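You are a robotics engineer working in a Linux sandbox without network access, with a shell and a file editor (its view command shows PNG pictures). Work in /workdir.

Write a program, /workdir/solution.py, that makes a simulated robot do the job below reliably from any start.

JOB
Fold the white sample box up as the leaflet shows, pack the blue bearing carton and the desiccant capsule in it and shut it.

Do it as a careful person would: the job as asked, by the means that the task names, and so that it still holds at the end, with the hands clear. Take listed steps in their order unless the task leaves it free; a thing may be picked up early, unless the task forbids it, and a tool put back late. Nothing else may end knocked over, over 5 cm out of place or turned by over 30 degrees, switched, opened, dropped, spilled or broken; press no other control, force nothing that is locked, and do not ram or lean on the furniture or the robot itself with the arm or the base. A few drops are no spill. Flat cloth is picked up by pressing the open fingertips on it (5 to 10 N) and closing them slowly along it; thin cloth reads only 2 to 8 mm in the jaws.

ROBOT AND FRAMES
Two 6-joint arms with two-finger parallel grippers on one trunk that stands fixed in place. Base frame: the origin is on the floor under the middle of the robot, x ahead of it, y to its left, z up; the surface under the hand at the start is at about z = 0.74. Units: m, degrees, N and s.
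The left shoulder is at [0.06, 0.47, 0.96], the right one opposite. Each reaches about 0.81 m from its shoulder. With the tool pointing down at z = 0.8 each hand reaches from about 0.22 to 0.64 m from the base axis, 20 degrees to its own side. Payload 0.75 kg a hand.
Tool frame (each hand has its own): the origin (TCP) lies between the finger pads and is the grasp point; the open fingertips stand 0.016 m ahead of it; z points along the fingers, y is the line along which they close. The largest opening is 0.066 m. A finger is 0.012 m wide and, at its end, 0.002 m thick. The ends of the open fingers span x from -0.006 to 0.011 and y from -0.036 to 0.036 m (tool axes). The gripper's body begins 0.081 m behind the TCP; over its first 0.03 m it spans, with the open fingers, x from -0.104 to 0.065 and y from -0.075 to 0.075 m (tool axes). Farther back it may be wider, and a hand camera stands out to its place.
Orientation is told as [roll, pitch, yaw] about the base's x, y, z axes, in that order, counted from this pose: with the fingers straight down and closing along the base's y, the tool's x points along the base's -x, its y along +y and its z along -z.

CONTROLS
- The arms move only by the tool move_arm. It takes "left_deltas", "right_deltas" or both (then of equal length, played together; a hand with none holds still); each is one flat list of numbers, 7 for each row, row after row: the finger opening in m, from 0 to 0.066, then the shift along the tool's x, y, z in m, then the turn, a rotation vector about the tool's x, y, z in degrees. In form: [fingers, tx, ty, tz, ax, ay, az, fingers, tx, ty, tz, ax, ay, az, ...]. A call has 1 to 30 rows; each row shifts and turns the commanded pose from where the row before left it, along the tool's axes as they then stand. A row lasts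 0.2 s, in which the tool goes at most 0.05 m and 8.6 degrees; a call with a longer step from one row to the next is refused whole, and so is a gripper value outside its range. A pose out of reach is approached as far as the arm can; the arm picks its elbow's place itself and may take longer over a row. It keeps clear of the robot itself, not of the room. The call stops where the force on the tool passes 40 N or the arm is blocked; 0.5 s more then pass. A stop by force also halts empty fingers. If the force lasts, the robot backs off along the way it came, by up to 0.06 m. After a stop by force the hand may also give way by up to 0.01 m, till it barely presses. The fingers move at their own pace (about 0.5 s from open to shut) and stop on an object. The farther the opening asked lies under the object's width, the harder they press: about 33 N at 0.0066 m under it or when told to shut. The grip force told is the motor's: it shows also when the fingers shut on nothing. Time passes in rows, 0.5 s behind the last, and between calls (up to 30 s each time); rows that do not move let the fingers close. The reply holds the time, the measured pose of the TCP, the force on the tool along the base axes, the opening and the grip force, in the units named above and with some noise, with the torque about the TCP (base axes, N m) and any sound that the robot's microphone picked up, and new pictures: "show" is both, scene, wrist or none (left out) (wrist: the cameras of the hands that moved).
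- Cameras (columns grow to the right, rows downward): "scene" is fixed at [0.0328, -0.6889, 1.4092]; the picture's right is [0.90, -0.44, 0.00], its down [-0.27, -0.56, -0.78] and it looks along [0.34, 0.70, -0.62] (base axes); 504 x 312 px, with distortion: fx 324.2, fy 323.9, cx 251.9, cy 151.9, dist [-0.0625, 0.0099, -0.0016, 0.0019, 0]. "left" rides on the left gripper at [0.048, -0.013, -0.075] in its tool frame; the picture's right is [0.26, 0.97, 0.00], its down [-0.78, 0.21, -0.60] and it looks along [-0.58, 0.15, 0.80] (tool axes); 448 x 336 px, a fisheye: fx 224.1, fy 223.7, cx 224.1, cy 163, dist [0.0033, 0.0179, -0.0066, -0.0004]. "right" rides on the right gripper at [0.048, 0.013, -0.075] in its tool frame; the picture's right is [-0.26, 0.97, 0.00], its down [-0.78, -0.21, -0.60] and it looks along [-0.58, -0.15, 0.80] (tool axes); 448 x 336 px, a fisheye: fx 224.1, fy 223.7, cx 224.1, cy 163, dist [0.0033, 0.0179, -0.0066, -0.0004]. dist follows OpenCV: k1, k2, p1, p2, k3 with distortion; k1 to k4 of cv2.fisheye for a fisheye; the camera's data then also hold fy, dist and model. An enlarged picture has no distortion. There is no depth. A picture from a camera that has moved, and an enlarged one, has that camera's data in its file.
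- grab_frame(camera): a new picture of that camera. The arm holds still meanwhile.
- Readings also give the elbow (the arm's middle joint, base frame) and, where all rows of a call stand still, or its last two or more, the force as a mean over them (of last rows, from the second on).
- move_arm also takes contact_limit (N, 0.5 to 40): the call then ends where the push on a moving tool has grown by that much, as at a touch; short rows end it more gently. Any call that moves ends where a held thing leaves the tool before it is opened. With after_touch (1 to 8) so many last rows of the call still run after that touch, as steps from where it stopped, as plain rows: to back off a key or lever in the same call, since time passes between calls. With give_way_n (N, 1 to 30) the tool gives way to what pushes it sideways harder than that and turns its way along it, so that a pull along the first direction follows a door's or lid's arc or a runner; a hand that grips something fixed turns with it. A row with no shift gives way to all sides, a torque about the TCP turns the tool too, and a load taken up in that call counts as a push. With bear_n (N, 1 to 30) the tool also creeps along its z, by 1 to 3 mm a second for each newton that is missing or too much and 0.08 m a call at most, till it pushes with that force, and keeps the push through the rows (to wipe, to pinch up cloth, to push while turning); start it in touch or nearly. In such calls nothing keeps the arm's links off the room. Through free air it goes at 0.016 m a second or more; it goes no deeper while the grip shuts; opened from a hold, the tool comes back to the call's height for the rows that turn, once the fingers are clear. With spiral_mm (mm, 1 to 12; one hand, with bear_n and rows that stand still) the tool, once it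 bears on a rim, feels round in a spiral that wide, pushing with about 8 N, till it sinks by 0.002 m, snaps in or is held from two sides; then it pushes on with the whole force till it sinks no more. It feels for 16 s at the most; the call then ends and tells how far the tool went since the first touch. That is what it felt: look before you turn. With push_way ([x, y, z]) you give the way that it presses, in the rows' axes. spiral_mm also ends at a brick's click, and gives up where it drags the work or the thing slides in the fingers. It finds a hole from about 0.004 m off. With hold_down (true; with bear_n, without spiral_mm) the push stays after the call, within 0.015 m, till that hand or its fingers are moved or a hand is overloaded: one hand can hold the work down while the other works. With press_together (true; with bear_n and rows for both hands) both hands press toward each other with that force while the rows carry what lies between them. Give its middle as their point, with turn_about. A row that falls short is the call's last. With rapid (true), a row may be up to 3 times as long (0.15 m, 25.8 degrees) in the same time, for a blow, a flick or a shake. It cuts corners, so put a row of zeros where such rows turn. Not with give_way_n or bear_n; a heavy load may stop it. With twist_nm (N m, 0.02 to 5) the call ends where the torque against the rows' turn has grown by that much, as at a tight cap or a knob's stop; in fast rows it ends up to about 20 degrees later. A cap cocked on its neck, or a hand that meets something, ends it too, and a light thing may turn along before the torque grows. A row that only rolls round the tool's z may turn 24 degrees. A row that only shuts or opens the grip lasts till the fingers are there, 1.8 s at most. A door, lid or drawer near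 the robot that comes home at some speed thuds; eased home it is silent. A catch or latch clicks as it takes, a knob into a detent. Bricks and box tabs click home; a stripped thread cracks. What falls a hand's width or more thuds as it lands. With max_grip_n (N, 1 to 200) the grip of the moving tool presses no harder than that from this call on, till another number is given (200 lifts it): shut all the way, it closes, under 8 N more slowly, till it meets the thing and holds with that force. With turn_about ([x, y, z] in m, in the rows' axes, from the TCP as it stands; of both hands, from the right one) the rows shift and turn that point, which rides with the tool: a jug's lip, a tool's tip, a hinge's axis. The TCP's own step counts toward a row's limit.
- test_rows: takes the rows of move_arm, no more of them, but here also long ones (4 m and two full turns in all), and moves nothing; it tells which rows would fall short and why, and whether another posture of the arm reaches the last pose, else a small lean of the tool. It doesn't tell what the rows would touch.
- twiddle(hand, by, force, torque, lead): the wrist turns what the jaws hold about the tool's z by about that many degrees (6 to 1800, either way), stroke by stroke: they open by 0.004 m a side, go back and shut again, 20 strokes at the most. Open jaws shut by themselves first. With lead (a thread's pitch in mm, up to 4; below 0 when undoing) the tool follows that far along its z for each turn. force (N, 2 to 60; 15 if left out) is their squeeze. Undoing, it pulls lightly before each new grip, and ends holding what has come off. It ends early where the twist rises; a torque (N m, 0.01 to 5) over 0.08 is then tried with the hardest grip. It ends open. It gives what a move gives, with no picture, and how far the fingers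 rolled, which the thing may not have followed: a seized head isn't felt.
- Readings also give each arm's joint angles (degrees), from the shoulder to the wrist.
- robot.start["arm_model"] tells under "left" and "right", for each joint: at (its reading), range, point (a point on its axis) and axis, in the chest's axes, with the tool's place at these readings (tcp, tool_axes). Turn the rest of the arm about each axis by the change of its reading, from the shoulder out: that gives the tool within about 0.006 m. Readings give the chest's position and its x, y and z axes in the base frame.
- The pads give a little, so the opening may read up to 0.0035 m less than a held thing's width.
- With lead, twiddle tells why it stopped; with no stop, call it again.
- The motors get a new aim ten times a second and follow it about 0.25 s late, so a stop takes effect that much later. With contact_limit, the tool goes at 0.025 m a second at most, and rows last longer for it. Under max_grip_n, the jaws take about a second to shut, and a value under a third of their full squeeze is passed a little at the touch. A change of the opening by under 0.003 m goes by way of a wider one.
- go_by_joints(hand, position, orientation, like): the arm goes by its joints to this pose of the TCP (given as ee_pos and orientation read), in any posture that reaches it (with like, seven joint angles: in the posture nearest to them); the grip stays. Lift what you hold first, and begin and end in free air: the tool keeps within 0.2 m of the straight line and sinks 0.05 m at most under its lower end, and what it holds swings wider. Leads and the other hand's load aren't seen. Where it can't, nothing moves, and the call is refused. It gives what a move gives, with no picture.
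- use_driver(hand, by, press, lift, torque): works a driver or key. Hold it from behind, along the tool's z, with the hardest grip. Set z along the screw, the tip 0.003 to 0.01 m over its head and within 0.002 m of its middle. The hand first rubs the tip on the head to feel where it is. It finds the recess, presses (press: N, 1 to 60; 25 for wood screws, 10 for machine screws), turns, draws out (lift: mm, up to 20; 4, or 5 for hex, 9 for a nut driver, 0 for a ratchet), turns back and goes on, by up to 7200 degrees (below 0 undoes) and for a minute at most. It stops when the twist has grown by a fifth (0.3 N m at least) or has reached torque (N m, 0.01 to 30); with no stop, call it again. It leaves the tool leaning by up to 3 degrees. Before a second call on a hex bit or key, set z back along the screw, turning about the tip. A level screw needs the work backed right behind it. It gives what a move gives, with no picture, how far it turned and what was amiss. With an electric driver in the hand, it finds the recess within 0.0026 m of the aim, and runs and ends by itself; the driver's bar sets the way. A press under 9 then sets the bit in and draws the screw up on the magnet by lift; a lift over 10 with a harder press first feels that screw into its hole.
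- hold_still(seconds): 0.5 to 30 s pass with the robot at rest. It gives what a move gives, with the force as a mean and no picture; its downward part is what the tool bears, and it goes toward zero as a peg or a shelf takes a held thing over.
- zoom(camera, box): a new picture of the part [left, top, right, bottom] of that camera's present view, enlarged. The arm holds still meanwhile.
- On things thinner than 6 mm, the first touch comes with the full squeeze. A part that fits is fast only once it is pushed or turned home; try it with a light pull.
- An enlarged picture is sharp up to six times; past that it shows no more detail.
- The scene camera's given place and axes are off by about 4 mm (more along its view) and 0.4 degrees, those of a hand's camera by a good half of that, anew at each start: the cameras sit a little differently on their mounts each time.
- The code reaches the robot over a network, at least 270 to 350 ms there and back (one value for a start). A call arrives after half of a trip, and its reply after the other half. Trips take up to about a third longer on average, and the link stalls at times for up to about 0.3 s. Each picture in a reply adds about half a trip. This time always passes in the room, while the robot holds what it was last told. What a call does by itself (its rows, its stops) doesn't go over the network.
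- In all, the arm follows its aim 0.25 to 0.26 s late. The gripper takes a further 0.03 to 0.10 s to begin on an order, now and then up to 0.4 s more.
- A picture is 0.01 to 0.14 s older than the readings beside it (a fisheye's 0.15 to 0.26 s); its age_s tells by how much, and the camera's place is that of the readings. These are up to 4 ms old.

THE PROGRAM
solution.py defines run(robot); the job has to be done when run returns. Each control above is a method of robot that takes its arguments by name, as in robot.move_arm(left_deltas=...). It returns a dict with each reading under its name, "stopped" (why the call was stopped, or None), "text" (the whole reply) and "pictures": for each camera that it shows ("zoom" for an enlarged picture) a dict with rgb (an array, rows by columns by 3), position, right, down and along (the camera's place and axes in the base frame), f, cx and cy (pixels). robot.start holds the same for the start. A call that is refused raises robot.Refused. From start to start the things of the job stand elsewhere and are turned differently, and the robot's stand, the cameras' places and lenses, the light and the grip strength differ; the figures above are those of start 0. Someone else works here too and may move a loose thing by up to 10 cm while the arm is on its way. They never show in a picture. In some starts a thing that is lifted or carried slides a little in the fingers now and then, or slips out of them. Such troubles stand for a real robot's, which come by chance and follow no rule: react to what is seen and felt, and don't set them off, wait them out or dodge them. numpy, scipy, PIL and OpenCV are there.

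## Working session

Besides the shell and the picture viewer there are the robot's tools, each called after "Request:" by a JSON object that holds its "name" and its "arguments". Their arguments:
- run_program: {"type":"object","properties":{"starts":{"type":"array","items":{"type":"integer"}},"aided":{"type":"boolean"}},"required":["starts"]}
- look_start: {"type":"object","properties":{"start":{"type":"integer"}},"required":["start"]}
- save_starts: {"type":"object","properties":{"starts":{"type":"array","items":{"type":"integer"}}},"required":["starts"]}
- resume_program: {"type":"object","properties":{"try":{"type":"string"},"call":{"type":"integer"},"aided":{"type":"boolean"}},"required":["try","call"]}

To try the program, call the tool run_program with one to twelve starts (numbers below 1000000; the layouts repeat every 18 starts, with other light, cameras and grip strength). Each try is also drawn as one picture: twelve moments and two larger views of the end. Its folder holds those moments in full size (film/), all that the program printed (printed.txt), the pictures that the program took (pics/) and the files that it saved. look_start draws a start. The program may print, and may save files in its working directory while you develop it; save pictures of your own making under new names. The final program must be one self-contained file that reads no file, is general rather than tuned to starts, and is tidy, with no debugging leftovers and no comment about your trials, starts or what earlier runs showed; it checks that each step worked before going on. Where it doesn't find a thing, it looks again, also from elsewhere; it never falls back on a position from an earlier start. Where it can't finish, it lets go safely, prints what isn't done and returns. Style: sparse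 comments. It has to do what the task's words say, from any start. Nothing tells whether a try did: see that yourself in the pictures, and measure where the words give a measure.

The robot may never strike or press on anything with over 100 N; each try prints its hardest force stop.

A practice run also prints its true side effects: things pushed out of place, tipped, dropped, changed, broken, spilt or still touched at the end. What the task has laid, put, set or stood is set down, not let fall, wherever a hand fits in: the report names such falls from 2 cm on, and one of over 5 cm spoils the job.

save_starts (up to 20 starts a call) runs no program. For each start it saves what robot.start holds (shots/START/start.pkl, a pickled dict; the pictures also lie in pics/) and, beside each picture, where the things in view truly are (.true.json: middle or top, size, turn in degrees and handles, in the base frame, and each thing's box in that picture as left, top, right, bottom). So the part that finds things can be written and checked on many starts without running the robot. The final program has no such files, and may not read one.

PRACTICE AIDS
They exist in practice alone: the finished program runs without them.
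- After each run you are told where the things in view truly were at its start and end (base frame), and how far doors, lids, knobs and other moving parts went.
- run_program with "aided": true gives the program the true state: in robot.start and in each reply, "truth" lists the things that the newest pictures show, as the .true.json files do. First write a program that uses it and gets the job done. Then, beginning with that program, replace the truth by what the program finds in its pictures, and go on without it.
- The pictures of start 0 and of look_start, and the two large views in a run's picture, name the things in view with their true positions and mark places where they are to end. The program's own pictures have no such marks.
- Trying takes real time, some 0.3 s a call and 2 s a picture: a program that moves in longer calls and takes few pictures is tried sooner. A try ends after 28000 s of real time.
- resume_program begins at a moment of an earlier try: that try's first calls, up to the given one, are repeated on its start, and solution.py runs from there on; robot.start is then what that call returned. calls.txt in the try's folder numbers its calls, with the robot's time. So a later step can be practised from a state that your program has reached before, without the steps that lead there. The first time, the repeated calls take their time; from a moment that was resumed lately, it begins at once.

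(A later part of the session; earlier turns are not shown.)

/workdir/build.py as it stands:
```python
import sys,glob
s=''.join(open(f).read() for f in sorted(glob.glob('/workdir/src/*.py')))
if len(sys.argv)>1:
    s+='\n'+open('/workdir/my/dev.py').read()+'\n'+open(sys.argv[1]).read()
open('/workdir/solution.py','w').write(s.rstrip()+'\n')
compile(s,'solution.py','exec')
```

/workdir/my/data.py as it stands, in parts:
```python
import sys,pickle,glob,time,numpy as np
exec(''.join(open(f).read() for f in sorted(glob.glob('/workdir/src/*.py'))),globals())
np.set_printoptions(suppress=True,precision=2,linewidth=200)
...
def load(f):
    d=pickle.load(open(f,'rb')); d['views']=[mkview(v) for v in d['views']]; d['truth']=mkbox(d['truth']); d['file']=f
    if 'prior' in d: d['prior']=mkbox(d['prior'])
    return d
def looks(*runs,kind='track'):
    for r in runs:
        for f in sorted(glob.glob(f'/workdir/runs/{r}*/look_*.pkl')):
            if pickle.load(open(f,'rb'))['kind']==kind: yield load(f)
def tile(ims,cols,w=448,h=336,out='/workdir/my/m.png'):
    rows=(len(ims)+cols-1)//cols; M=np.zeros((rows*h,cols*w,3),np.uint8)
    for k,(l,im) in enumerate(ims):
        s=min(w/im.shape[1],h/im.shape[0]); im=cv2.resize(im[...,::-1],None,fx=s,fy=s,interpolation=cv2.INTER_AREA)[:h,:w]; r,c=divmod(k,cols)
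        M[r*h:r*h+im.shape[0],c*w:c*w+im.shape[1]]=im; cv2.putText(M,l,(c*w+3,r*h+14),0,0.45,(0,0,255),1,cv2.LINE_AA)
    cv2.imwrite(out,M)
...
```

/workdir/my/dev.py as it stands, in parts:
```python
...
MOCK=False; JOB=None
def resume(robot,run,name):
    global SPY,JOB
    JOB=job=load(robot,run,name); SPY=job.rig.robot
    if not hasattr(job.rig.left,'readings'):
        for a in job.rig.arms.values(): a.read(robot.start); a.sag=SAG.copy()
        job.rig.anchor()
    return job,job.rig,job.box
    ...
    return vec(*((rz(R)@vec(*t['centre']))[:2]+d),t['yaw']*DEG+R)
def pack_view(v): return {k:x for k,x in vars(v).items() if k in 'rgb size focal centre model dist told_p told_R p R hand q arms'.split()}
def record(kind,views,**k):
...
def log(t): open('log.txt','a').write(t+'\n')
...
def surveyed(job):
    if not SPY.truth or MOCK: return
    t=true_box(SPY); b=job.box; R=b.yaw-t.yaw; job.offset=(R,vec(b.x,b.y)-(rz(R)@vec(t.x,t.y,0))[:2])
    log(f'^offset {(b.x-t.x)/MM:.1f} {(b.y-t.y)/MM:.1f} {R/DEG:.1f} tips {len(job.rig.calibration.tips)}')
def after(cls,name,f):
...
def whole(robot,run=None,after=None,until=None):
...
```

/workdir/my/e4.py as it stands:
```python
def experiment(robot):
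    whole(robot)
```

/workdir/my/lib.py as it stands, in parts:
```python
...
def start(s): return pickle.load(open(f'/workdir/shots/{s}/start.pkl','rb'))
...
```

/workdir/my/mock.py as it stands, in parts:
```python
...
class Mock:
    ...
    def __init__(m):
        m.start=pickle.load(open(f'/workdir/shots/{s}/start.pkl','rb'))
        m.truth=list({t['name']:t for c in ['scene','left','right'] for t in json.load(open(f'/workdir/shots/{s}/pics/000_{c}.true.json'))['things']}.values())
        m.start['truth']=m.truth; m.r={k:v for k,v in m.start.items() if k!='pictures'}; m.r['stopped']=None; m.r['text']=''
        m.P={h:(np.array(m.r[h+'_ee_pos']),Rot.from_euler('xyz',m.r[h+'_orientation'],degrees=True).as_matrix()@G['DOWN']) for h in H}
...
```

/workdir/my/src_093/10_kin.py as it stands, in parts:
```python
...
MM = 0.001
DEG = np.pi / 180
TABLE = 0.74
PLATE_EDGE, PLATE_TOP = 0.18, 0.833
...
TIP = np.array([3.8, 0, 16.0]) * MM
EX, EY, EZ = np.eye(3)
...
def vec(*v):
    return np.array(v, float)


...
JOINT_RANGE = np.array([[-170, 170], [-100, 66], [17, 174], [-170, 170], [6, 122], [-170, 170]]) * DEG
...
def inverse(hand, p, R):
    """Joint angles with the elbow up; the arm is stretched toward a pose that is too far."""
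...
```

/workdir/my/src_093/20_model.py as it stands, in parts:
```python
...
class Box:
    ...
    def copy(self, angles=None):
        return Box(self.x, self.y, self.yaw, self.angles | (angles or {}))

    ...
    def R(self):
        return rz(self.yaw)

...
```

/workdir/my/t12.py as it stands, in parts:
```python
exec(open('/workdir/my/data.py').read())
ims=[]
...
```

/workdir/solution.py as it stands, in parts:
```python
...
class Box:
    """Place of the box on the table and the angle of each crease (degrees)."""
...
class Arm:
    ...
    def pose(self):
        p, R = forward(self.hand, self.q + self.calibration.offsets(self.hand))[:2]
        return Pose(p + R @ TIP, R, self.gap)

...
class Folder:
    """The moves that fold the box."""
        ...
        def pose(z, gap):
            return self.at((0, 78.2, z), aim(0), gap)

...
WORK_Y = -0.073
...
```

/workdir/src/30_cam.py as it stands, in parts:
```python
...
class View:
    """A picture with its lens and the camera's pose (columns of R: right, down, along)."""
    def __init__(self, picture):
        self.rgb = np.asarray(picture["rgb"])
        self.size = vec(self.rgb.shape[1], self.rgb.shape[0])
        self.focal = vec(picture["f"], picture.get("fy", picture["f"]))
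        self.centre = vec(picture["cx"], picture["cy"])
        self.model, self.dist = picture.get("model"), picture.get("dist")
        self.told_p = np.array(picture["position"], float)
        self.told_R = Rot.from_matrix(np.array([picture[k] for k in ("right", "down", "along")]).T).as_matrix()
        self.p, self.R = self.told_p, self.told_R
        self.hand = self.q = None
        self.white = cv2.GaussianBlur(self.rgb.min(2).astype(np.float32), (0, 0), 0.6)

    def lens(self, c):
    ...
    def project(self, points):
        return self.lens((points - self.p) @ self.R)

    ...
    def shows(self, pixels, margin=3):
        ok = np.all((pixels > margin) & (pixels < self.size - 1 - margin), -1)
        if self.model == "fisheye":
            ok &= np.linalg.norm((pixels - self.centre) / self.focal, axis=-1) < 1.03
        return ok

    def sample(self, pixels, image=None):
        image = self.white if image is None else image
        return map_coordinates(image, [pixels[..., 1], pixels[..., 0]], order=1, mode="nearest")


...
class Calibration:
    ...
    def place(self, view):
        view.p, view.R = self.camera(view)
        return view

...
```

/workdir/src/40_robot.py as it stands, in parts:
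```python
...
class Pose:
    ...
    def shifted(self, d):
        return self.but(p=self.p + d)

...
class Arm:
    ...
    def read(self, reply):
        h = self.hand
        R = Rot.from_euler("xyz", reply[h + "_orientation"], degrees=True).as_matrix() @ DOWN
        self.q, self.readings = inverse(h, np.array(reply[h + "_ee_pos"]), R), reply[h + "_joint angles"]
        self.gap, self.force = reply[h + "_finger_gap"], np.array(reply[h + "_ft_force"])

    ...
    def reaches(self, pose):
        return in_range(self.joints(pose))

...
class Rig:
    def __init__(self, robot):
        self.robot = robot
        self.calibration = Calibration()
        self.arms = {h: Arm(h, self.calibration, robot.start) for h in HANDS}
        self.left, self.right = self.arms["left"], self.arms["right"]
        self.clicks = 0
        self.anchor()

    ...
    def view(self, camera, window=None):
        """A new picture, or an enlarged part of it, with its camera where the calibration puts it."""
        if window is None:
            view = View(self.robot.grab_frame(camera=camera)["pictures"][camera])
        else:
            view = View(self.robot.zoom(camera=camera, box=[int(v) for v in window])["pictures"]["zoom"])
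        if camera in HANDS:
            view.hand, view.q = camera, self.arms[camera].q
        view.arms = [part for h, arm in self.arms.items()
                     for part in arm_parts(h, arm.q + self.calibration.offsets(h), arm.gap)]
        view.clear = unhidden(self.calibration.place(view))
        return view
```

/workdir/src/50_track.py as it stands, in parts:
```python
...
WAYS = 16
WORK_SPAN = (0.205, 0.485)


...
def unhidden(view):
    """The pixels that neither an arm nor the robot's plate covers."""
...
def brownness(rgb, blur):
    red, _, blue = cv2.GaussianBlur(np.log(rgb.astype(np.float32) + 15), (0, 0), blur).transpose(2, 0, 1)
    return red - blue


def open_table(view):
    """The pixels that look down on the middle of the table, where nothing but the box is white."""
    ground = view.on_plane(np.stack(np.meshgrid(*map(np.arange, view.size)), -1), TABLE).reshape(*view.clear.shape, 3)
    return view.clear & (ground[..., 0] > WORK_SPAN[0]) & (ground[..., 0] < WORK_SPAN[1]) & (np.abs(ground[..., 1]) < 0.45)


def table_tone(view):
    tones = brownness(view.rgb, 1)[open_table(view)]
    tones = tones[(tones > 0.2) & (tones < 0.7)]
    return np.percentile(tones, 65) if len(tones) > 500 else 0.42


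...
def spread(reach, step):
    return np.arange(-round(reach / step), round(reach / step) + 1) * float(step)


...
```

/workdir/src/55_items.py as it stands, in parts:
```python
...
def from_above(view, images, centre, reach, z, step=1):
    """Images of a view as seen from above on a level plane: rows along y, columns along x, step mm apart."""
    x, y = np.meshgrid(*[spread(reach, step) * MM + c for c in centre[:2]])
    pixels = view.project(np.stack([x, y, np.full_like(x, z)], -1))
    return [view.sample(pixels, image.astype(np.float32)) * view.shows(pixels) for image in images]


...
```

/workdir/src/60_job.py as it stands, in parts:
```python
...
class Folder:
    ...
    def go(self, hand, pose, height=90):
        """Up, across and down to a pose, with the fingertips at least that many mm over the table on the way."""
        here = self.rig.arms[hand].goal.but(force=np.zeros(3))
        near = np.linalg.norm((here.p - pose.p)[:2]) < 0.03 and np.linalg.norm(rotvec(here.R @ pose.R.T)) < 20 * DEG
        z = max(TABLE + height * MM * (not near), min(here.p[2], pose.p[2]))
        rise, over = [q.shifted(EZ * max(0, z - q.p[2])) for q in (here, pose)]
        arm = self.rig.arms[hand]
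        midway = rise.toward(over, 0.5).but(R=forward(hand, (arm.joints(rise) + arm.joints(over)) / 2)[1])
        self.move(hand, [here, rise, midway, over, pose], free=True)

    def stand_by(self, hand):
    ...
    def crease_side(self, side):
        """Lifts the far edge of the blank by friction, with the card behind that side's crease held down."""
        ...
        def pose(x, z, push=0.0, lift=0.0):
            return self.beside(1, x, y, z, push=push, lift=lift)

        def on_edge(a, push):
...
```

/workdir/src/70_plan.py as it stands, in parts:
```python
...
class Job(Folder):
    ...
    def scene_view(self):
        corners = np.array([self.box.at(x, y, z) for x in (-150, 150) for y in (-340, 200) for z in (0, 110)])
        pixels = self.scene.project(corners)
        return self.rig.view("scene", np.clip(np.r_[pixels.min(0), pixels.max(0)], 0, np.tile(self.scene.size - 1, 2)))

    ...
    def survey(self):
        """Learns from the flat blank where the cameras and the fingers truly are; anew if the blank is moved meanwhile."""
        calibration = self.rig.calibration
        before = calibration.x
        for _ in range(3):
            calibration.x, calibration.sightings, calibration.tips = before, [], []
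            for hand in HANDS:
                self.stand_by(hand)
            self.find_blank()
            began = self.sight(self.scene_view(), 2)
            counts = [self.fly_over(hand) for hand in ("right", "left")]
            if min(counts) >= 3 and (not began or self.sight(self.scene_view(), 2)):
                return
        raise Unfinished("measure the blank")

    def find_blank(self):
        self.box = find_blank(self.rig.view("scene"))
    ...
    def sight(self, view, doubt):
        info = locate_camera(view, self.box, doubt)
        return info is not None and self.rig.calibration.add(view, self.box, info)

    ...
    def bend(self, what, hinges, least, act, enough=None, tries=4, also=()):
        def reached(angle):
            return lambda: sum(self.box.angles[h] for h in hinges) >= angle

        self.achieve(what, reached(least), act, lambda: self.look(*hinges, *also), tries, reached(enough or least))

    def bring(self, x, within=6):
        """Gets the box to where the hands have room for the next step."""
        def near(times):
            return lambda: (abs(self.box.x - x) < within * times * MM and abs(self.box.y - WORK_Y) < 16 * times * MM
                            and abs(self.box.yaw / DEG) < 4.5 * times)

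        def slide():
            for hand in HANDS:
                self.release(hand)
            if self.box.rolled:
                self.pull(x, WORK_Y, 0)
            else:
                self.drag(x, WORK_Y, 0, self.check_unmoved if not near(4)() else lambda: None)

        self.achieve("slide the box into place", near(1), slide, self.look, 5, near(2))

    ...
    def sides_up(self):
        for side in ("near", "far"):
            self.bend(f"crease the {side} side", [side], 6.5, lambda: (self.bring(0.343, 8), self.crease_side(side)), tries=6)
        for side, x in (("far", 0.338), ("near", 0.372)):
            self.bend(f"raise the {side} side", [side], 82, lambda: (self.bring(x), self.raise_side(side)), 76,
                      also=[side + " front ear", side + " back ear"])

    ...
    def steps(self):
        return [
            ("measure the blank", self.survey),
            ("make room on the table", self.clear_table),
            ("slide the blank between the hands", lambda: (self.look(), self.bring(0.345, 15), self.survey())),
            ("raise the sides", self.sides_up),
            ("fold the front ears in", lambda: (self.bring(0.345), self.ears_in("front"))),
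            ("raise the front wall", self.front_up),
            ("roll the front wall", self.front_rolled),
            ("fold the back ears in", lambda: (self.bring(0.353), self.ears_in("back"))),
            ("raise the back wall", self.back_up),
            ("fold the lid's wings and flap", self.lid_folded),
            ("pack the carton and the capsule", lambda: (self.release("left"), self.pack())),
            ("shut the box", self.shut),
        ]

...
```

```bash
cd /workdir && cat my/data.py | head -40; cat > my/t20.py <<'E'
import sys,pickle; sys.path.insert(0,'/workdir')
import glob
exec(''.join(open(f).read() for f in sorted(glob.glob('/workdir/src/*.py'))))
tiles=[]
for s in range(18):
    st=pickle.load(open(f'/workdir/shots/{s}/start.pkl','rb'))
    v=View(st['pictures']['scene'])
    xs=np.arange(0.10,0.75,0.0025); ys=np.arange(-0.6,0.5,0.0025)
    X,Y=np.meshgrid(xs,ys)
    px=v.project(np.stack([X,Y,np.full_like(X,TABLE)],-1))
    im=np.stack([v.sample(px,v.rgb[...,c].astype(np.float32))*v.shows(px) for c in (2,1,0)],-1).astype(np.uint8).copy()
    for x in (0.15,0.2,0.25): 
        i=int((x-0.1)/0.0025); im[::6,i]=(0,0,255)
    cv2.putText(im,str(s),(200,20),0,0.6,(0,0,255),2)
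    tiles.append(im)
M=np.vstack([np.hstack(tiles[i:i+6]) for i in (0,6,12)])
cv2.imwrite('my/m.png',M); print(M.shape)
E
python3 my/t20.py
```

```text
import sys,pickle,glob,time,numpy as np
exec(''.join(open(f).read() for f in sorted(glob.glob('/workdir/src/*.py'))),globals())
np.set_printoptions(suppress=True,precision=2,linewidth=200)
SHORT={'front':'F','top':'T','inner':'I','back':'B','lid':'L','flap':'Fl','far':'far','near':'near','far front ear':'fFE','near front ear':'nFE','far back ear':'fBE','near back ear':'nBE','far wing':'fW','near wing':'nW'}
def mkview(d):
    pic=dict(rgb=d['rgb'],f=d['focal'][0],fy=d['focal'][1],cx=d['centre'][0],cy=d['centre'][1],model=d['model'],dist=d['dist'],position=d['told_p'],right=d['told_R'][:,0],down=d['told_R'][:,1],along=d['told_R'][:,2])
    v=View(pic); v.__dict__.update(d); v.clear=unhidden(v); return v
def mkbox(d): return Box(d['x'],d['y'],d['yaw'],dict(d['angles']))
def load(f):
    d=pickle.load(open(f,'rb')); d['views']=[mkview(v) for v in d['views']]; d['truth']=mkbox(d['truth']); d['file']=f
    if 'prior' in d: d['prior']=mkbox(d['prior'])
    return d
def looks(*runs,kind='track'):
    for r in runs:
        for f in sorted(glob.glob(f'/workdir/runs/{r}*/look_*.pkl')):
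            if pickle.load(open(f,'rb'))['kind']==kind: yield load(f)
def tile(ims,cols,w=448,h=336,out='/workdir/my/m.png'):
    rows=(len(ims)+cols-1)//cols; M=np.zeros((rows*h,cols*w,3),np.uint8)
    for k,(l,im) in enumerate(ims):
        s=min(w/im.shape[1],h/im.shape[0]); im=cv2.resize(im[...,::-1],None,fx=s,fy=s,interpolation=cv2.INTER_AREA)[:h,:w]; r,c=divmod(k,cols)
        M[r*h:r*h+im.shape[0],c*w:c*w+im.shape[1]]=im; cv2.putText(M,l,(c*w+3,r*h+14),0,0.45,(0,0,255),1,cv2.LINE_AA)
    cv2.imwrite(out,M)
def name(d): return d['file'].split('/')[-2][:3]+'.'+d['file'].split('start')[-1].replace('/look_0',':')[:-4]
(1320, 1560, 3)
```

View /workdir/my/m.png

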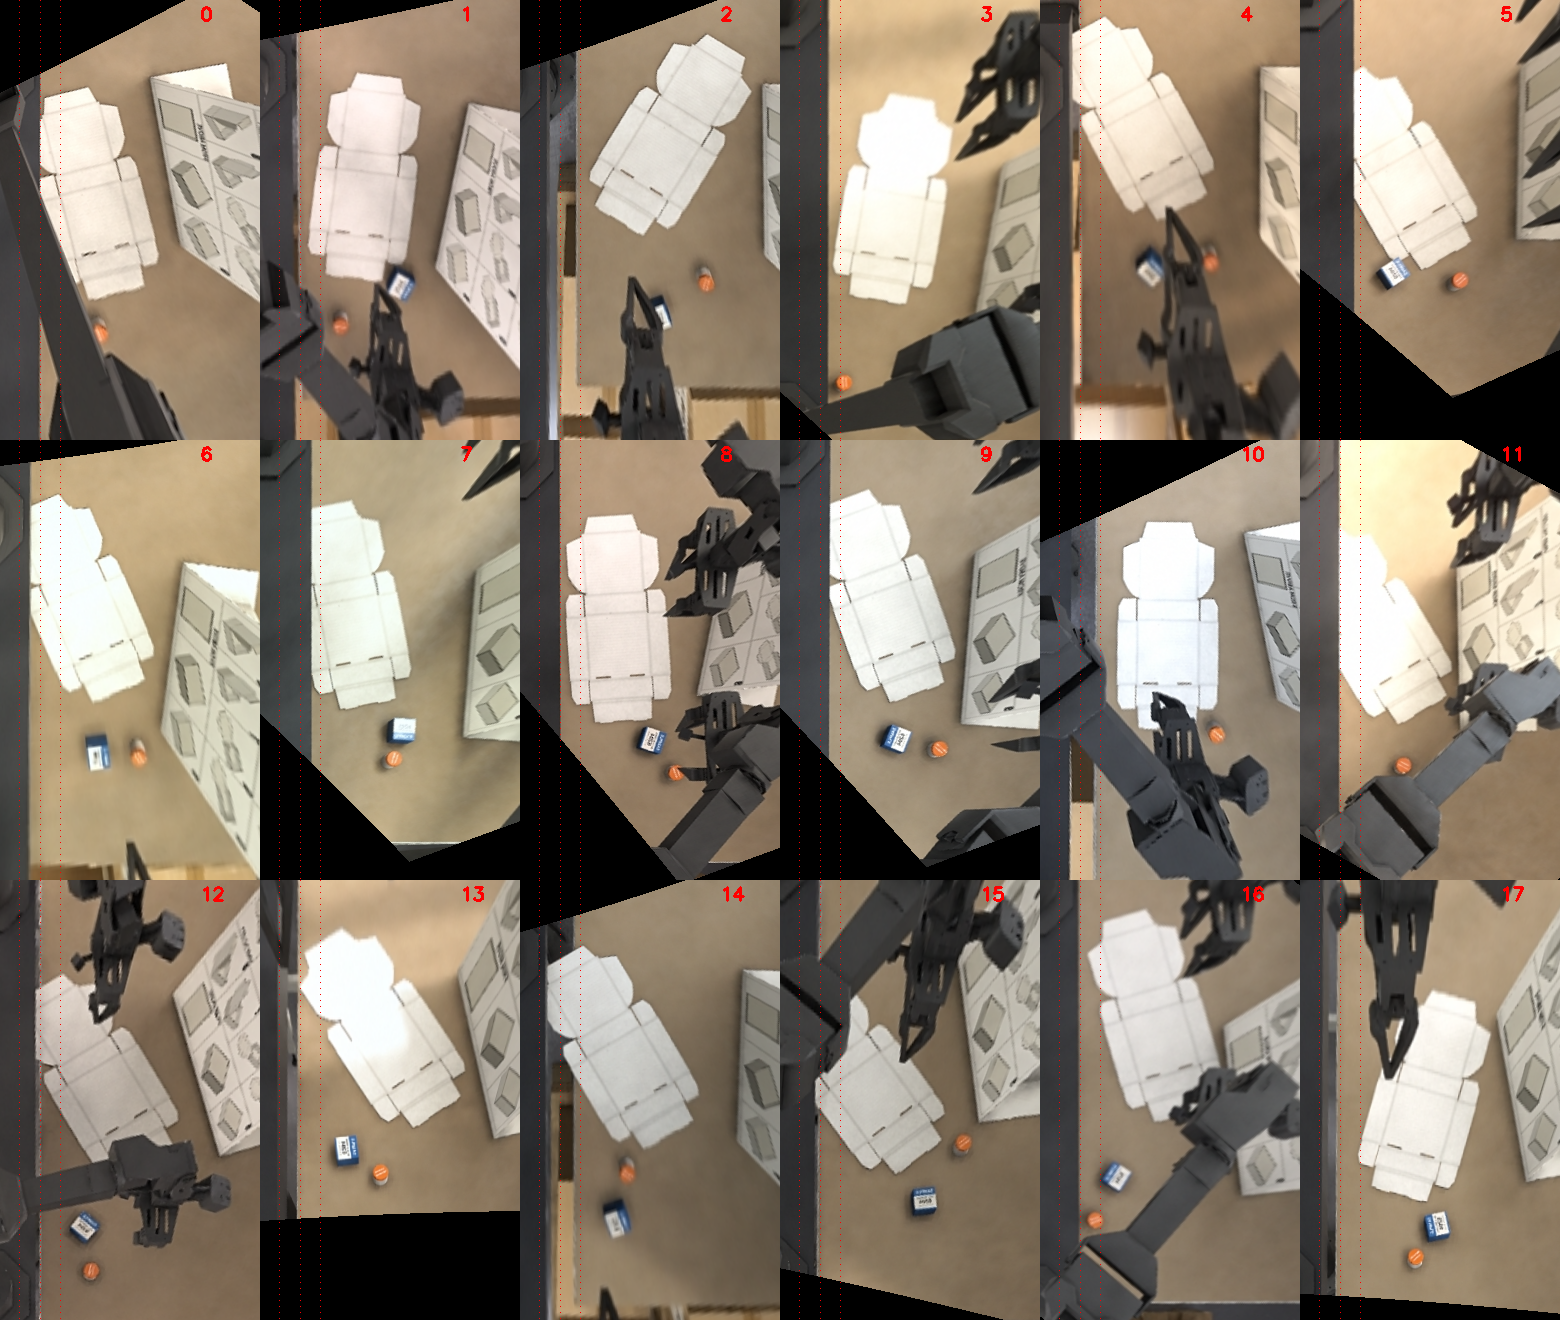

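```bash
cd /workdir && ls runs | sed 's/_start/ /' | awk '{a[$2]=a[$2]" "$1} END{for(k in a) print k":"a[k]}' | sort -n | cut -c1-150; for d in runs/*; do n=$(ls $d/look_*.pkl 2>/dev/null | wc -l); [ $n -gt 0 ] && echo -n "$(basename $d):$n "; done
```

```text
0: 002 094
1: 094
2: 094
3: 023 024 025 026 027 028 029 030 031 032 038 039 040 041 042 043 044 045 046 047 048 049 050 051 052 053 054 055 056 057 058 059 060 061 062 063 064
4: 077 089 092
6: 093
7: 003 004
8: 006 007 008 009 010
10: 005 006 011 012 013 014 015 016 017 018 019 020 021 022
11: 077 078 079 080 081 082 083 084 085 086 087 088
13: 077 089 090 091
17: 030 031 033 034 035 036 037
077_start11:27 077_start13:25 077_start4:29 078_start11:17 079_start11:4 082_start11:4 088_start11:18 089_start13:40 089_start4:47 090_start13:4 091_start13:4 092_start4:13 093_start3:75 093_start6:60 094_start0:102 094_start1:55 094_start2:30 
```

```bash
cd /workdir && cat > my/t21.py <<'E'
exec(open('/workdir/my/data.py').read())
tiles=[]
def rect(v,l):
    xs=np.arange(0.12,0.62,0.0025); ys=np.arange(-0.45,0.35,0.0025)
    X,Y=np.meshgrid(xs,ys)
    px=v.project(np.stack([X,Y,np.full_like(X,TABLE)],-1))
    ok=v.shows(px)*(0.4+0.6*v.sample(px,v.clear.astype(np.float32)))
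    im=np.stack([v.sample(px,v.rgb[...,c].astype(np.float32))*ok for c in (2,1,0)],-1).astype(np.uint8).copy()
    for x in (0.15,0.2,0.25): 
        i=int((x-0.12)/0.0025); im[::6,i]=(0,0,255)
    cv2.putText(im,l,(80,15),0,0.45,(0,0,255),1)
    return im
for r in ['094_start2','094_start0','094_start1','093_start3','093_start6','089_start4','089_start13','077_start11']:
    d=[d for _,d in zip(range(2),looks(r))][0]
    for v in d['views']: tiles.append(rect(v,r[9:]+' '+str(v.hand)))
while len(tiles)%6: tiles.append(tiles[0]*0)
M=np.vstack([np.hstack(tiles[i:i+6]) for i in range(0,len(tiles),6)])
cv2.imwrite('my/m.png',M); print(M.shape)
E
python3 my/t21.py
```

```text
(1280, 1200, 3)
```

View /workdir/my/m.png

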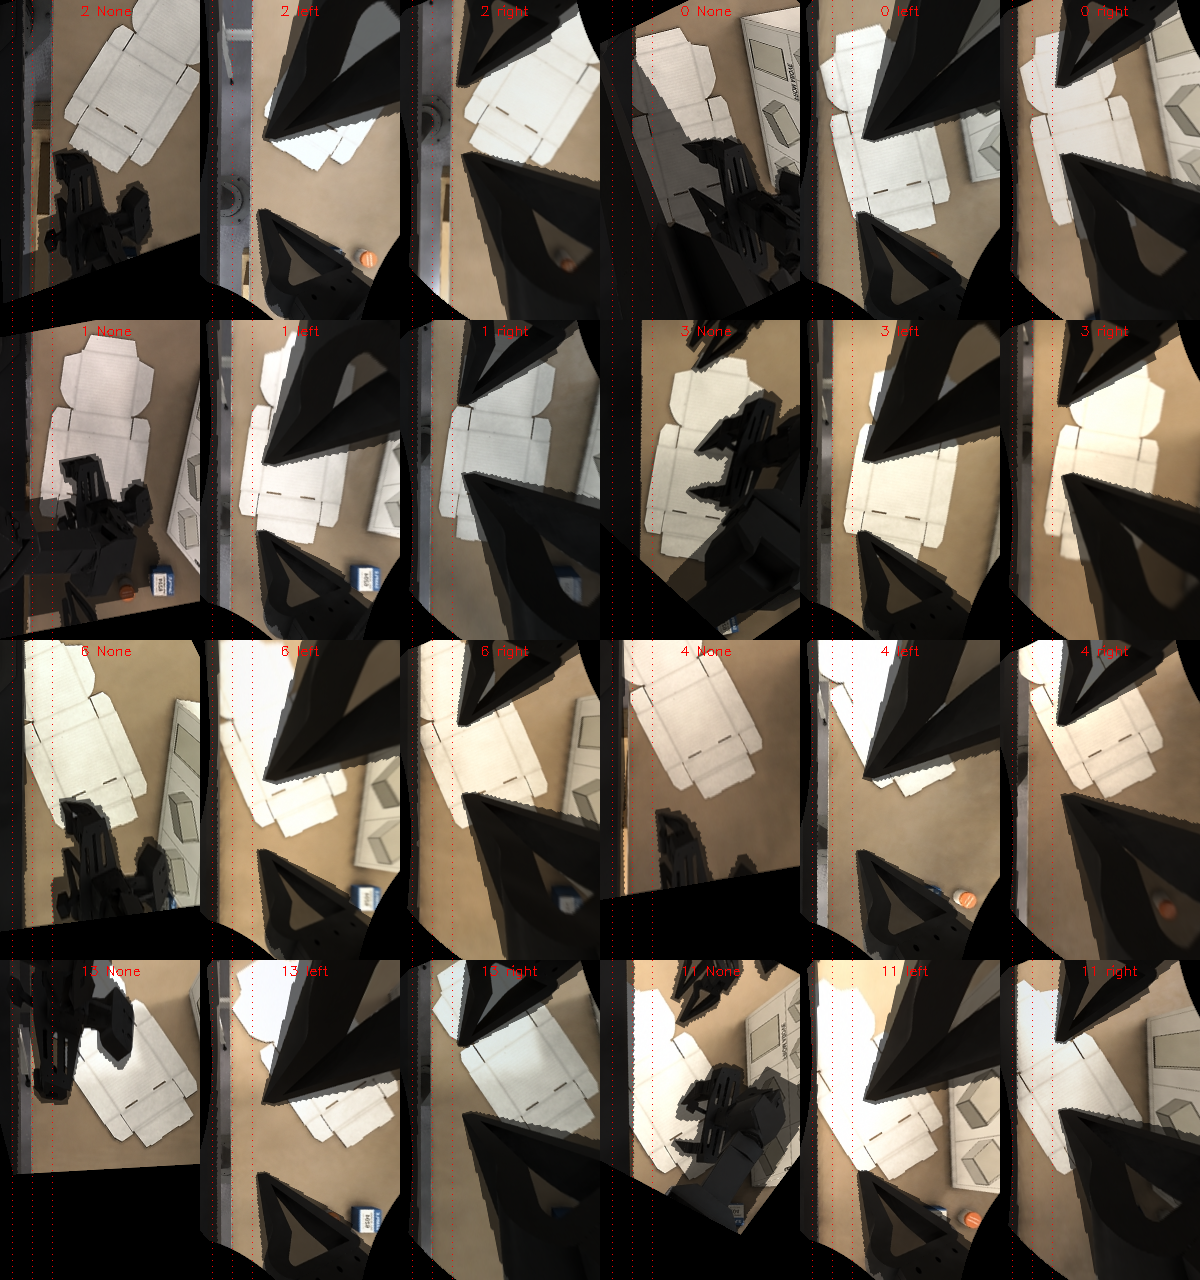

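```bash
cd /workdir && python3 - <<'E'
import re
def sub(f,a,b):
    s=open(f).read(); assert s.count(a)==1,(f,a,s.count(a)); open(f,'w').write(s.replace(a,b))
sub('src/30_cam.py',"        self.hand = self.q = None\n","        self.hand = self.q = None\n        self.span = WORK_SPAN\n")
sub('src/50_track.py',"WORK_SPAN = (0.205, 0.485)\n","")
sub('src/50_track.py',"(ground[..., 0] > WORK_SPAN[0]) & (ground[..., 0] < WORK_SPAN[1])","(ground[..., 0] > view.span[0]) & (ground[..., 0] < view.span[1])")
sub('src/40_robot.py',"        self.clicks = 0\n","        self.clicks, self.span = 0, WORK_SPAN\n")
sub('src/40_robot.py',"        view.clear = unhidden(self.calibration.place(view))\n","        view.clear, view.span = unhidden(self.calibration.place(view)), self.span\n")
s=open('src/55_items.py').read()
s+='''

def table_begins(views, box):
    """The least x at which there is table, by the grey that these views show short of it, beside the flat blank."""
    middle = vec(WORK_SPAN[0], 0)
    x, y = np.meshgrid(*[spread(360, 4) * MM + c for c in middle])
    local = (np.stack([x, y], -1) - (box.x, box.y)) @ box.R[:2, :2] / MM
    beside = (np.abs(local[..., 0]) > 133) | (local[..., 1] < -333) | (local[..., 1] > 197)
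    lead = 0
    for view in views:
        brown, clear = from_above(view, (brownness(view.rgb, 1) - table_tone(view), view.clear), middle, 360, TABLE, 4)
        lead = lead + (np.where(brown < -0.2, 1, -1) * beside * (clear > 0.9)).sum(0)
    return (x[0] + 0.005)[(lead > 5) & (x[0] < 0.29)].max(initial=WORK_SPAN[0])
'''
open('src/55_items.py','w').write(s)
E
sed -n 1,45p src/10_kin.py
```

```text
"""Fold the sample box as its leaflet shows, pack the carton and the capsule, and shut it."""
import copy
import re
from collections import namedtuple

import cv2
import numpy as np
from scipy.ndimage import map_coordinates
from scipy.spatial import ConvexHull
from scipy.spatial.transform import Rotation as Rot

MM = 0.001
DEG = np.pi / 180
TABLE = 0.74
PLATE_EDGE, PLATE_TOP = 0.18, 0.833
OPEN = 0.066
HANDS = ("left", "right")
TIP = np.array([3.8, 0, 16.0]) * MM
EX, EY, EZ = np.eye(3)


class Trouble(Exception):
    pass


# ---------------------------------------------------------------- geometry

def vec(*v):
    return np.array(v, float)


def unit(v):
    return np.asarray(v, float) / (np.linalg.norm(v) + 1e-12)


def rx(a):
    c, s = np.cos(a), np.sin(a)
    return np.array([[1, 0, 0], [0, c, -s], [0, s, c]])


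def ry(a):
    c, s = np.cos(a), np.sin(a)
    return np.array([[c, 0, s], [0, 1, 0], [-s, 0, c]])
```

```bash
cd /workdir && python3 - <<'E'
def sub(f,a,b):
    s=open(f).read(); assert s.count(a)==1,(f,a,s.count(a)); open(f,'w').write(s.replace(a,b))
sub('src/10_kin.py',"PLATE_EDGE, PLATE_TOP = 0.18, 0.833\n","PLATE_EDGE, PLATE_TOP = 0.18, 0.833\nWORK_SPAN = (0.205, 0.485)\n")
sub('src/70_plan.py',"""self.sight(self.scene_view(), 2)):
                return
""","""self.sight(self.scene_view(), 2)):
                views = [view for view, *_ in calibration.sightings if view.hand]
                self.rig.span = table_begins(views, self.box), WORK_SPAN[1]
                return
""")
sub('src/70_plan.py',"""    def bring(self, x, within=6):""","""    def flat_place(self):
        \"\"\"The x at which the flat blank lies near the robot, but with its near side on the table.\"\"\"
        return max(0.343, self.rig.span[0] + 0.12)

    def bring(self, x, within=6):""")
sub('src/70_plan.py',"""            self.bend(f"crease the {side} side", [side], 6.5, lambda: (self.bring(0.343, 8), self.crease_side(side)), tries=6)""",
"""            self.bend(f"crease the {side} side", [side], 6.5,
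                      lambda: (self.bring(self.flat_place(), 8), self.crease_side(side)), tries=6)""")
sub('src/70_plan.py',"self.bring(0.345, 15), self.survey()","self.bring(self.flat_place(), 15), self.survey()")
sub('my/dev.py',"    log(f'^offset {","    log(f'^span {job.rig.span[0]:.3f}')\n    log(f'^offset {")
sub('my/dev.py',"    if not SPY.truth or MOCK: return\n    t=true_box","    if not SPY.truth or MOCK: return log(f'^span {job.rig.span[0]:.3f}')\n    t=true_box")
sub('my/dev.py',"    if not hasattr(job.rig.left,'readings'):","    if not hasattr(job.rig,'span'): job.rig.span=WORK_SPAN\n    if not hasattr(job.rig.left,'readings'):")
sub('my/dev.py',"R hand q arms'","R hand q arms span'")
E
cat > my/t22.py <<'E'
exec(open('/workdir/my/data.py').read())
for r in ['094_start2','094_start0','094_start1','093_start3','093_start6','089_start4','089_start13','077_start11']:
    ds=[d for _,d in zip(range(3),looks(r))]
    print(r,[round(table_begins([v for v in d['views'] if v.hand],d['truth']),3) for d in ds])
E
python3 my/t22.py; cat my/mock.py | head -70
```

```text
094_start2 [np.float64(0.25), np.float64(0.25), np.float64(0.242)]
094_start0 [np.float64(0.205), np.float64(0.205), np.float64(0.205)]
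094_start1 [np.float64(0.205), np.float64(0.205), np.float64(0.205)]
093_start3 [np.float64(0.205), np.float64(0.205), np.float64(0.205)]
093_start6 [np.float64(0.205), np.float64(0.205), np.float64(0.205)]
089_start4 [np.float64(0.205), np.float64(0.205), np.float64(0.205)]
089_start13 [np.float64(0.205), np.float64(0.205), np.float64(0.205)]
077_start11 [np.float64(0.205), np.float64(0.205), np.float64(0.205)]
# kinematic dry run with clearances: python3 my/mock.py START
import sys,pickle,json,runpy,os,inspect,numpy as np,mujoco,cv2
from scipy.spatial.transform import Rotation as Rot
from scipy.spatial import ConvexHull
os.makedirs('/tmp/mock',exist_ok=True); os.chdir('/tmp/mock')
G=runpy.run_path('/workdir/solution.py'); G=G['run'].__globals__; G['MOCK']=True
G['SAG'][:]=0; s=int(sys.argv[1]); os.environ['START']=str(s); H=G['HANDS']; blk=G['block']; LIM=float(os.environ.get('LIM',12))
parts={}; LX=float(os.environ.get('LX',.52))
for h in H:
    for n,p in zip('f+ f- root+ root- rail motor wrist bracket strut lens'.split(),G['hand_parts'](h,0)): parts[h[0]+':'+n]=p
    parts[h[0]+':fore']=blk(-.03,.32,-.04,.04,-.035,.035)
for n in G['NAMES']: o=G['PANELS'][n][3]; parts['b:'+n]=np.r_[np.c_[o,0*o[:,0]-.0014],np.c_[o,0*o[:,0]+.0014]]
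parts['w:plate']=blk(-.1,.18,-.7,.7,.80,.833); parts['w:table']=blk(.17,1,-.8,.8,.6,.74)
parts['w:leaflet']=np.array([(x,y,z) for y in(-.4,.15) for x,z in((LX,.74),(LX+.193,.74),(LX+.13,1.005))])
xml='<mujoco><asset>'+''.join(f'<mesh name="{n}" vertex="{" ".join(map(str,p.ravel()))}"/>' for n,p in parts.items())+'</asset><worldbody>'+''.join(f'<body mocap="true"><geom type="mesh" mesh="{n}"/></body>' for n in parts)+'</worldbody></mujoco>'
M=mujoco.MjModel.from_xml_string(xml); D=mujoco.MjData(M); N=list(parts); ID={n:i for i,n in enumerate(N)}; PL={n:(np.eye(3),np.zeros(3)) for n in N}
def put(n,R,p): PL[n]=(R,p); D.mocap_pos[ID[n]]=p; D.mocap_quat[ID[n]]=np.roll(Rot.from_matrix(R).as_quat(),1)
def place(job,gaps):
    for h in H:
        q=job.rig.arms[h].q+job.rig.calibration.offsets(h); p,R,ax,pt=G['forward'](h,q)
        for n in N:
            if n[0]==h[0] and n[2:]!='fore': put(n,R,p+R[:,1]*gaps[h]/2*{'+':1,'-':-1}.get(n[-1],0))
        a=G['unit'](pt[3]-pt[2]); put(h[0]+':fore',np.array([a,ax[1],np.cross(a,ax[1])]).T,pt[2])
    if job.box:
        for n,(R,t) in job.box.frames().items(): put('b:'+n,R,t)
    mujoco.mj_kinematics(M,D)
def pairs(hs):
    L=[n for n in N if n[0]=='l']; R=[n for n in N if n[0]=='r']; B=[n for n in N if n[0]=='b']; A=[n for n in L+R if n[0] in [h[0] for h in hs]]; body=[n for n in A if n[2:] not in('f+','f-')]
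    return {'hands':[(a,b) for a in L for b in R],'plate':[(a,'w:plate') for a in A],'leaflet':[(a,'w:leaflet') for a in A],'table':[(a,'w:table') for a in body],'box':[(a,b) for a in body for b in B]}
def dist(a,b):
    i,j=ID[a],ID[b]
    if np.linalg.norm(D.geom_xpos[i]-D.geom_xpos[j])>M.geom_rbound[i]+M.geom_rbound[j]+.03: return 30
    d=mujoco.mj_geomDistance(M,D,i,j,.03,None)*1000
    return 30 if d==0 else d
PICS=[]
def draw(job,label):
    ims=[]; c=job.box.at(0,-30,70)
    for az,el in ((180,8),(125,35)):
        d=G['rz'](np.radians(az-180))@np.array([np.cos(np.radians(el)),0,-np.sin(np.radians(el))]); r=G['unit'](np.cross(d,[0,0,1])); V=np.array([r,np.cross(d,r),d]); F=[]
        for n in N:
            if n[0]=='w' or n[2:]=='fore': continue
            R,p=PL[n]; P=(parts[n]@R.T+p-c)@V.T; hl=ConvexHull(P)
            for t,e in zip(hl.simplices,hl.equations):
                if e[2]<0: F.append((P[t,2].mean()+.2*(n=='b:floor'),P[t,:2],np.array({'l':(200,120,60),'r':(60,120,200),'b':(235,235,235)}[n[0]])*(.45+.55*abs(e[:3]@[.3,.6,.74]))))
        im=np.full((260,400,3),255,np.uint8)
        for _,P,col in sorted(F,key=lambda f:-f[0]): cv2.fillConvexPoly(im,np.rint((P*800+(200,160))*8).astype(np.int32),col.tolist(),cv2.LINE_AA,3)
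        cv2.putText(im,label,(3,14),0,.5,(0,0,255),1); ims.append(im)
    PICS.append(np.hstack(ims))
def caller():
    return '<'.join(f'{f.function}:{f.lineno}' for f in inspect.stack(0)[2:] if f.filename.endswith('solution.py') and f.function not in('move','play','_mv','g','run','experiment','<lambda>','achieve','bend','whole'))
class Mock:
    class Refused(Exception): pass
    def __init__(m):
        m.start=pickle.load(open(f'/workdir/shots/{s}/start.pkl','rb'))
        m.truth=list({t['name']:t for c in ['scene','left','right'] for t in json.load(open(f'/workdir/shots/{s}/pics/000_{c}.true.json'))['things']}.values())
        m.start['truth']=m.truth; m.r={k:v for k,v in m.start.items() if k!='pictures'}; m.r['stopped']=None; m.r['text']=''
        m.P={h:(np.array(m.r[h+'_ee_pos']),Rot.from_euler('xyz',m.r[h+'_orientation'],degrees=True).as_matrix()@G['DOWN']) for h in H}
    def set(m,h,p,R):
        m.P[h]=p,R; m.r[h+'_ee_pos']=p; m.r[h+'_orientation']=Rot.from_matrix(R@G['DOWN']).as_euler('xyz',degrees=True)
    def go_by_joints(m,hand,position,orientation,like):
        m.set(hand,np.array(position),Rot.from_euler('xyz',orientation,degrees=True).as_matrix()@G['DOWN']); return m.r
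    def move_arm(m,**k):
        hs=[h for h in H if h+'_deltas' in k]; rows={h:np.reshape(k[h+'_deltas'],(-1,7)) for h in hs}; job=G['JOB']; best={}; PP=pairs(hs); jump=0; lim=99
        for i in range(len(rows[hs[0]])):
            for h in hs:
                p,R=m.P[h]; row=rows[h][i]; m.set(h,p+R@row[1:4],R@G['rotation'](np.radians(row[4:]))); m.r[h+'_finger_gap']=row[0]
                a=job.rig.arms[h]; q0=a.q; a.read(m.r); jump=max(jump,np.abs(a.q-q0).max()); J=G['JOINT_RANGE']; mg=np.degrees(np.minimum(a.q-J[:,0],J[:,1]-a.q))
                if mg.min()<best.get('joint',(LIM*.7,))[0]: best['joint']=(mg.min(),h,f'q{mg.argmin()+1}')
            place(job,{h:m.r[h+'_finger_gap'] for h in H})
            for key,pp in PP.items():
```

```bash
cd /workdir && sed -n 70,120p my/mock.py; cat > my/e5.py <<'E'
def table_begins(*a): return 0.258
def experiment(robot):
    whole(robot,until='sides')
E
python3 build.py my/e5.py && UNSURE= NOBOX=1 LIM=5 LX=.6 timeout 500 python3 my/mock.py 2 2>&1 | tail -30
```

```text
            for key,pp in PP.items():
                d=min((dist(a,b),a,b) for a,b in pp)
                if d[0]<best.get(key,(LIM,))[0]: best[key]=d
        if jump>.3: best['jump']=(np.degrees(jump),'','')
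        if os.environ.get('NOBOX'): best.pop('box',0)
        if best.get('jump',(99,))[0]<24: best.pop('jump')
        if best: print('  !',caller(),' '.join(f'{k}={v[0]:.0f}({v[1]} {v[2]})' for k,v in best.items()))
        m.r['clock']+=len(rows[hs[0]])*.2+.85
        return dict(m.r)
    def hold_still(m,seconds): return dict(m.r)
    def grab_frame(m,camera): return {'pictures':{camera:m.start['pictures'][camera]}}
    def zoom(m,camera,box): return {'pictures':{'zoom':m.start['pictures'][camera]}}
m=Mock()
G['Job'].sight=lambda *a:True
G['unhidden']=lambda v:None
G['sheet']=lambda *a:None
for k in('PLAY','SAG'): G[k]=np.zeros(6)
G['STIFFNESS']=np.full(6,1e9)
if 'load' in G:
    ld=G['load']
    def load(robot,*a):
        tr=m.start.pop('truth'); m.r.pop('truth'); job=ld(robot,*a)
        for h,arm in job.rig.arms.items():
            arm.sag=np.zeros(6); arm.lag=np.zeros(6); arm.commanded=G['forward'](h,arm.wanted)[:2]; m.set(h,*arm.commanded); m.r[h+'_finger_gap']=arm.goal.gap; arm.read(m.r)
        return job
    G['load']=load
G['Arm'].learn=lambda s:None
G['Folder'].note=lambda job,label,*a,**k:draw(job,label) if os.environ.get('DRAW') and any(label.startswith(w) for w in os.environ['DRAW'].split(',')) else None
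def achieve(job,what,done,act,check,*a,**k):
    if done() : return
    act()
    if what.startswith('crease'): job.box.angles[what.split()[2]]=14
    if what.startswith('lift the front'): job.box.angles.update(top=10,inner=15)
    if what.startswith('lift the lid'): job.box.angles.update(lid=14)
    if what.startswith('raise the back'): job.box.angles.update(back=27,lid=14)
    if what.startswith('move the') or what.startswith('pack'): G['MOCK_ITEMS'].update(job.items)
    check()
G['Job'].achieve=achieve
G['Job'].check_hold=lambda *a:None
G['run'](m)
print('clock',round(m.r['clock']))
if PICS:
    PICS=PICS[-12:]; PICS+=[PICS[0]*0+255]*(len(PICS)%2); cv2.imwrite('/workdir/my/mock.png',np.vstack([np.hstack(PICS[k:k+2]) for k in range(0,len(PICS),2)]))
  ! crease_side:1209<sides_up:1775<persist:1879 joint=3(right q2)
  ! go:1127<look:1522<sides_up:1775<persist:1879 joint=0(right q3)
  ! crease_side:1209<sides_up:1775<persist:1879 joint=3(right q2)
  ! go:1127<look:1522<sides_up:1775<persist:1879 joint=0(right q3)
DONE
clock 346
```

```bash
cd /workdir && sed -n 1209p solution.py; sed -n 45,110p src/10_kin.py; cat > my/t23.py <<'E'
exec(open('/workdir/my/data.py').read())
F=Folder.__new__(Folder)
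def mg(h,pose):
    q=inverse(h,pose.p-pose.R@TIP,pose.R); m=np.minimum(q-JOINT_RANGE[:,0],JOINT_RANGE[:,1]-q)/DEG
    return f"{m.min():.0f}(q{m.argmin()+1})"
for x in (.343,.351,.36,.37,.378):
  for away in (1,4,8):
    F.box=Box(x,WORK_Y,0)
    print(x,away,[mg('right',F.beside(1,X,-5,z,away=away)) for X,z in ((131,70),(131,15),(131,0),(125,0),(110,60),(96,102),(133,40))])
E
python3 my/t23.py
```

```text
        self.move("right", [pose(edge + 6, 0), pose(edge + 6, 0, 0, -1.5), pose(edge, 0, 3, -1.5)], step=5)


def rz(a):
    c, s = np.cos(a), np.sin(a)
    return np.array([[c, -s, 0], [s, c, 0], [0, 0, 1]])


def rotation(v):
    return cv2.Rodrigues(np.asarray(v, float))[0]


def rotvec(R):
    return Rot.from_matrix(R).as_rotvec()


def wrap(a, period=2 * np.pi):
    return (a + period / 2) % period - period / 2


DOWN = np.diag([-1.0, 1.0, -1.0])


def aim(yaw, lean_x=0.0, lean_y=0.0):
    """Tool axes: turned by yaw, the fingers then swung toward +x and +y (all in degrees)."""
    return rotation(vec(lean_y, -lean_x, 0) * DEG) @ rz(yaw * DEG) @ DOWN


# ---------------------------------------------------------------- arm kinematics

UPPER, FORE, WRIST = np.hypot(0.06, 0.3), 0.3, 0.2
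UPPER_BEND = np.arctan2(0.06, 0.3)
LINK_TO_TOOL = np.array([[0, 0, 1.0], [0, 1, 0], [-1, 0, 0]])
SHOULDER = {"left": vec(0.06, 0.47, 0.96), "right": vec(0.06, -0.47, 0.96)}
JOINT_RANGE = np.array([[-170, 170], [-100, 66], [17, 174], [-170, 170], [6, 122], [-170, 170]]) * DEG


def forward(hand, q):
    """TCP, tool axes, and the axis and a point of each joint."""
    A = rz(q[0])
    shoulder = SHOULDER[hand]
    elbow = shoulder + (A @ ry(q[1] + UPPER_BEND))[:, 2] * UPPER
    B = A @ ry(q[1] + q[2] - np.pi / 2)
    wrist = elbow + B[:, 0] * FORE
    C = B @ rx(q[3])
    D = C @ ry(q[4])
    axes = np.array([A[:, 2], A[:, 1], A[:, 1], B[:, 0], C[:, 1], D[:, 0]])
    points = np.array([shoulder, shoulder, elbow, wrist, wrist, wrist])
    return wrist + D[:, 0] * WRIST, D @ rx(q[5]) @ LINK_TO_TOOL, axes, points


def inverse(hand, p, R):
    """Joint angles with the elbow up; the arm is stretched toward a pose that is too far."""
    d = p - R[:, 2] * WRIST - SHOULDER[hand]
    heading, out = np.arctan2(d[1], d[0]), np.hypot(d[0], d[1])
    span = np.clip(np.hypot(out, d[2]), 0.05, UPPER + FORE - 1e-6)
    lift = np.arctan2(out, d[2]) - np.arccos((UPPER ** 2 + span ** 2 - FORE ** 2) / (2 * UPPER * span)) - UPPER_BEND
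    bend = np.pi - np.arccos((UPPER ** 2 + FORE ** 2 - span ** 2) / (2 * UPPER * FORE)) + UPPER_BEND
    M = (rz(heading) @ ry(lift + bend - np.pi / 2)).T @ R @ LINK_TO_TOOL.T
    return vec(heading, lift, bend, np.arctan2(M[1, 0], -M[2, 0]), np.arccos(np.clip(M[0, 0], -1, 1)),
               np.arctan2(M[0, 1], M[0, 2]))


def in_range(q):
    return bool(np.all(q >= JOINT_RANGE[:, 0]) and np.all(q <= JOINT_RANGE[:, 1]))


0.343 1 ['16(q2)', '11(q2)', '10(q2)', '11(q2)', '19(q2)', '24(q2)', '13(q2)']
0.343 4 ['18(q2)', '13(q2)', '12(q2)', '13(q2)', '21(q2)', '26(q2)', '15(q2)']
0.343 8 ['20(q2)', '15(q2)', '14(q2)', '15(q2)', '23(q2)', '28(q2)', '17(q2)']
0.351 1 ['15(q2)', '10(q2)', '9(q2)', '10(q2)', '18(q2)', '23(q2)', '12(q2)']
0.351 4 ['17(q2)', '12(q2)', '10(q2)', '11(q2)', '19(q2)', '25(q2)', '14(q2)']
0.351 8 ['19(q2)', '14(q2)', '12(q2)', '13(q2)', '21(q2)', '27(q2)', '16(q2)']
0.36 1 ['13(q2)', '8(q2)', '7(q2)', '8(q2)', '16(q2)', '21(q2)', '10(q2)']
0.36 4 ['15(q2)', '10(q2)', '9(q2)', '10(q2)', '18(q2)', '23(q2)', '12(q2)']
0.36 8 ['17(q2)', '12(q2)', '11(q2)', '12(q2)', '20(q2)', '25(q2)', '14(q2)']
0.37 1 ['10(q2)', '6(q2)', '5(q2)', '6(q2)', '14(q2)', '20(q2)', '8(q2)']
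0.37 4 ['13(q2)', '8(q2)', '7(q2)', '8(q2)', '16(q2)', '22(q2)', '10(q2)']
0.37 8 ['15(q2)', '11(q2)', '9(q2)', '10(q2)', '18(q2)', '24(q2)', '12(q2)']
0.378 1 ['8(q2)', '4(q2)', '3(q2)', '4(q2)', '13(q2)', '18(q2)', '6(q2)']
0.378 4 ['11(q2)', '6(q2)', '5(q2)', '6(q2)', '15(q2)', '20(q2)', '8(q2)']
0.378 8 ['14(q2)', '9(q2)', '8(q2)', '9(q2)', '17(q2)', '22(q2)', '11(q2)']
```

```bash
cd /workdir && python3 - <<'E'
def sub(f,a,b):
    s=open(f).read(); assert s.count(a)==1,(f,a,s.count(a)); open(f,'w').write(s.replace(a,b))
sub('src/60_job.py',"""        arm = self.rig.arms[hand]
        midway =""","""        arm = self.rig.arms[hand]
        while rise.p[2] > here.p[2] + 0.01 and not arm.reaches(rise.shifted(EZ * 0.01)):
            rise = rise.shifted(-EZ * 0.01)
        midway =""")
sub('src/60_job.py',"""            return self.beside(1, x, y, z, push=push, lift=lift)
""","""            return self.beside(1, x, y, z, push=push, lift=lift, away=np.interp(self.box.x, [0.35, 0.38], [1, 5]))
""")
E
python3 build.py my/e5.py && UNSURE=1 NOBOX=1 LIM=5 LX=.6 timeout 500 python3 my/mock.py 2 2>&1 | tail -30; python3 build.py my/e4.py
```

```text
DONE
clock 420
```

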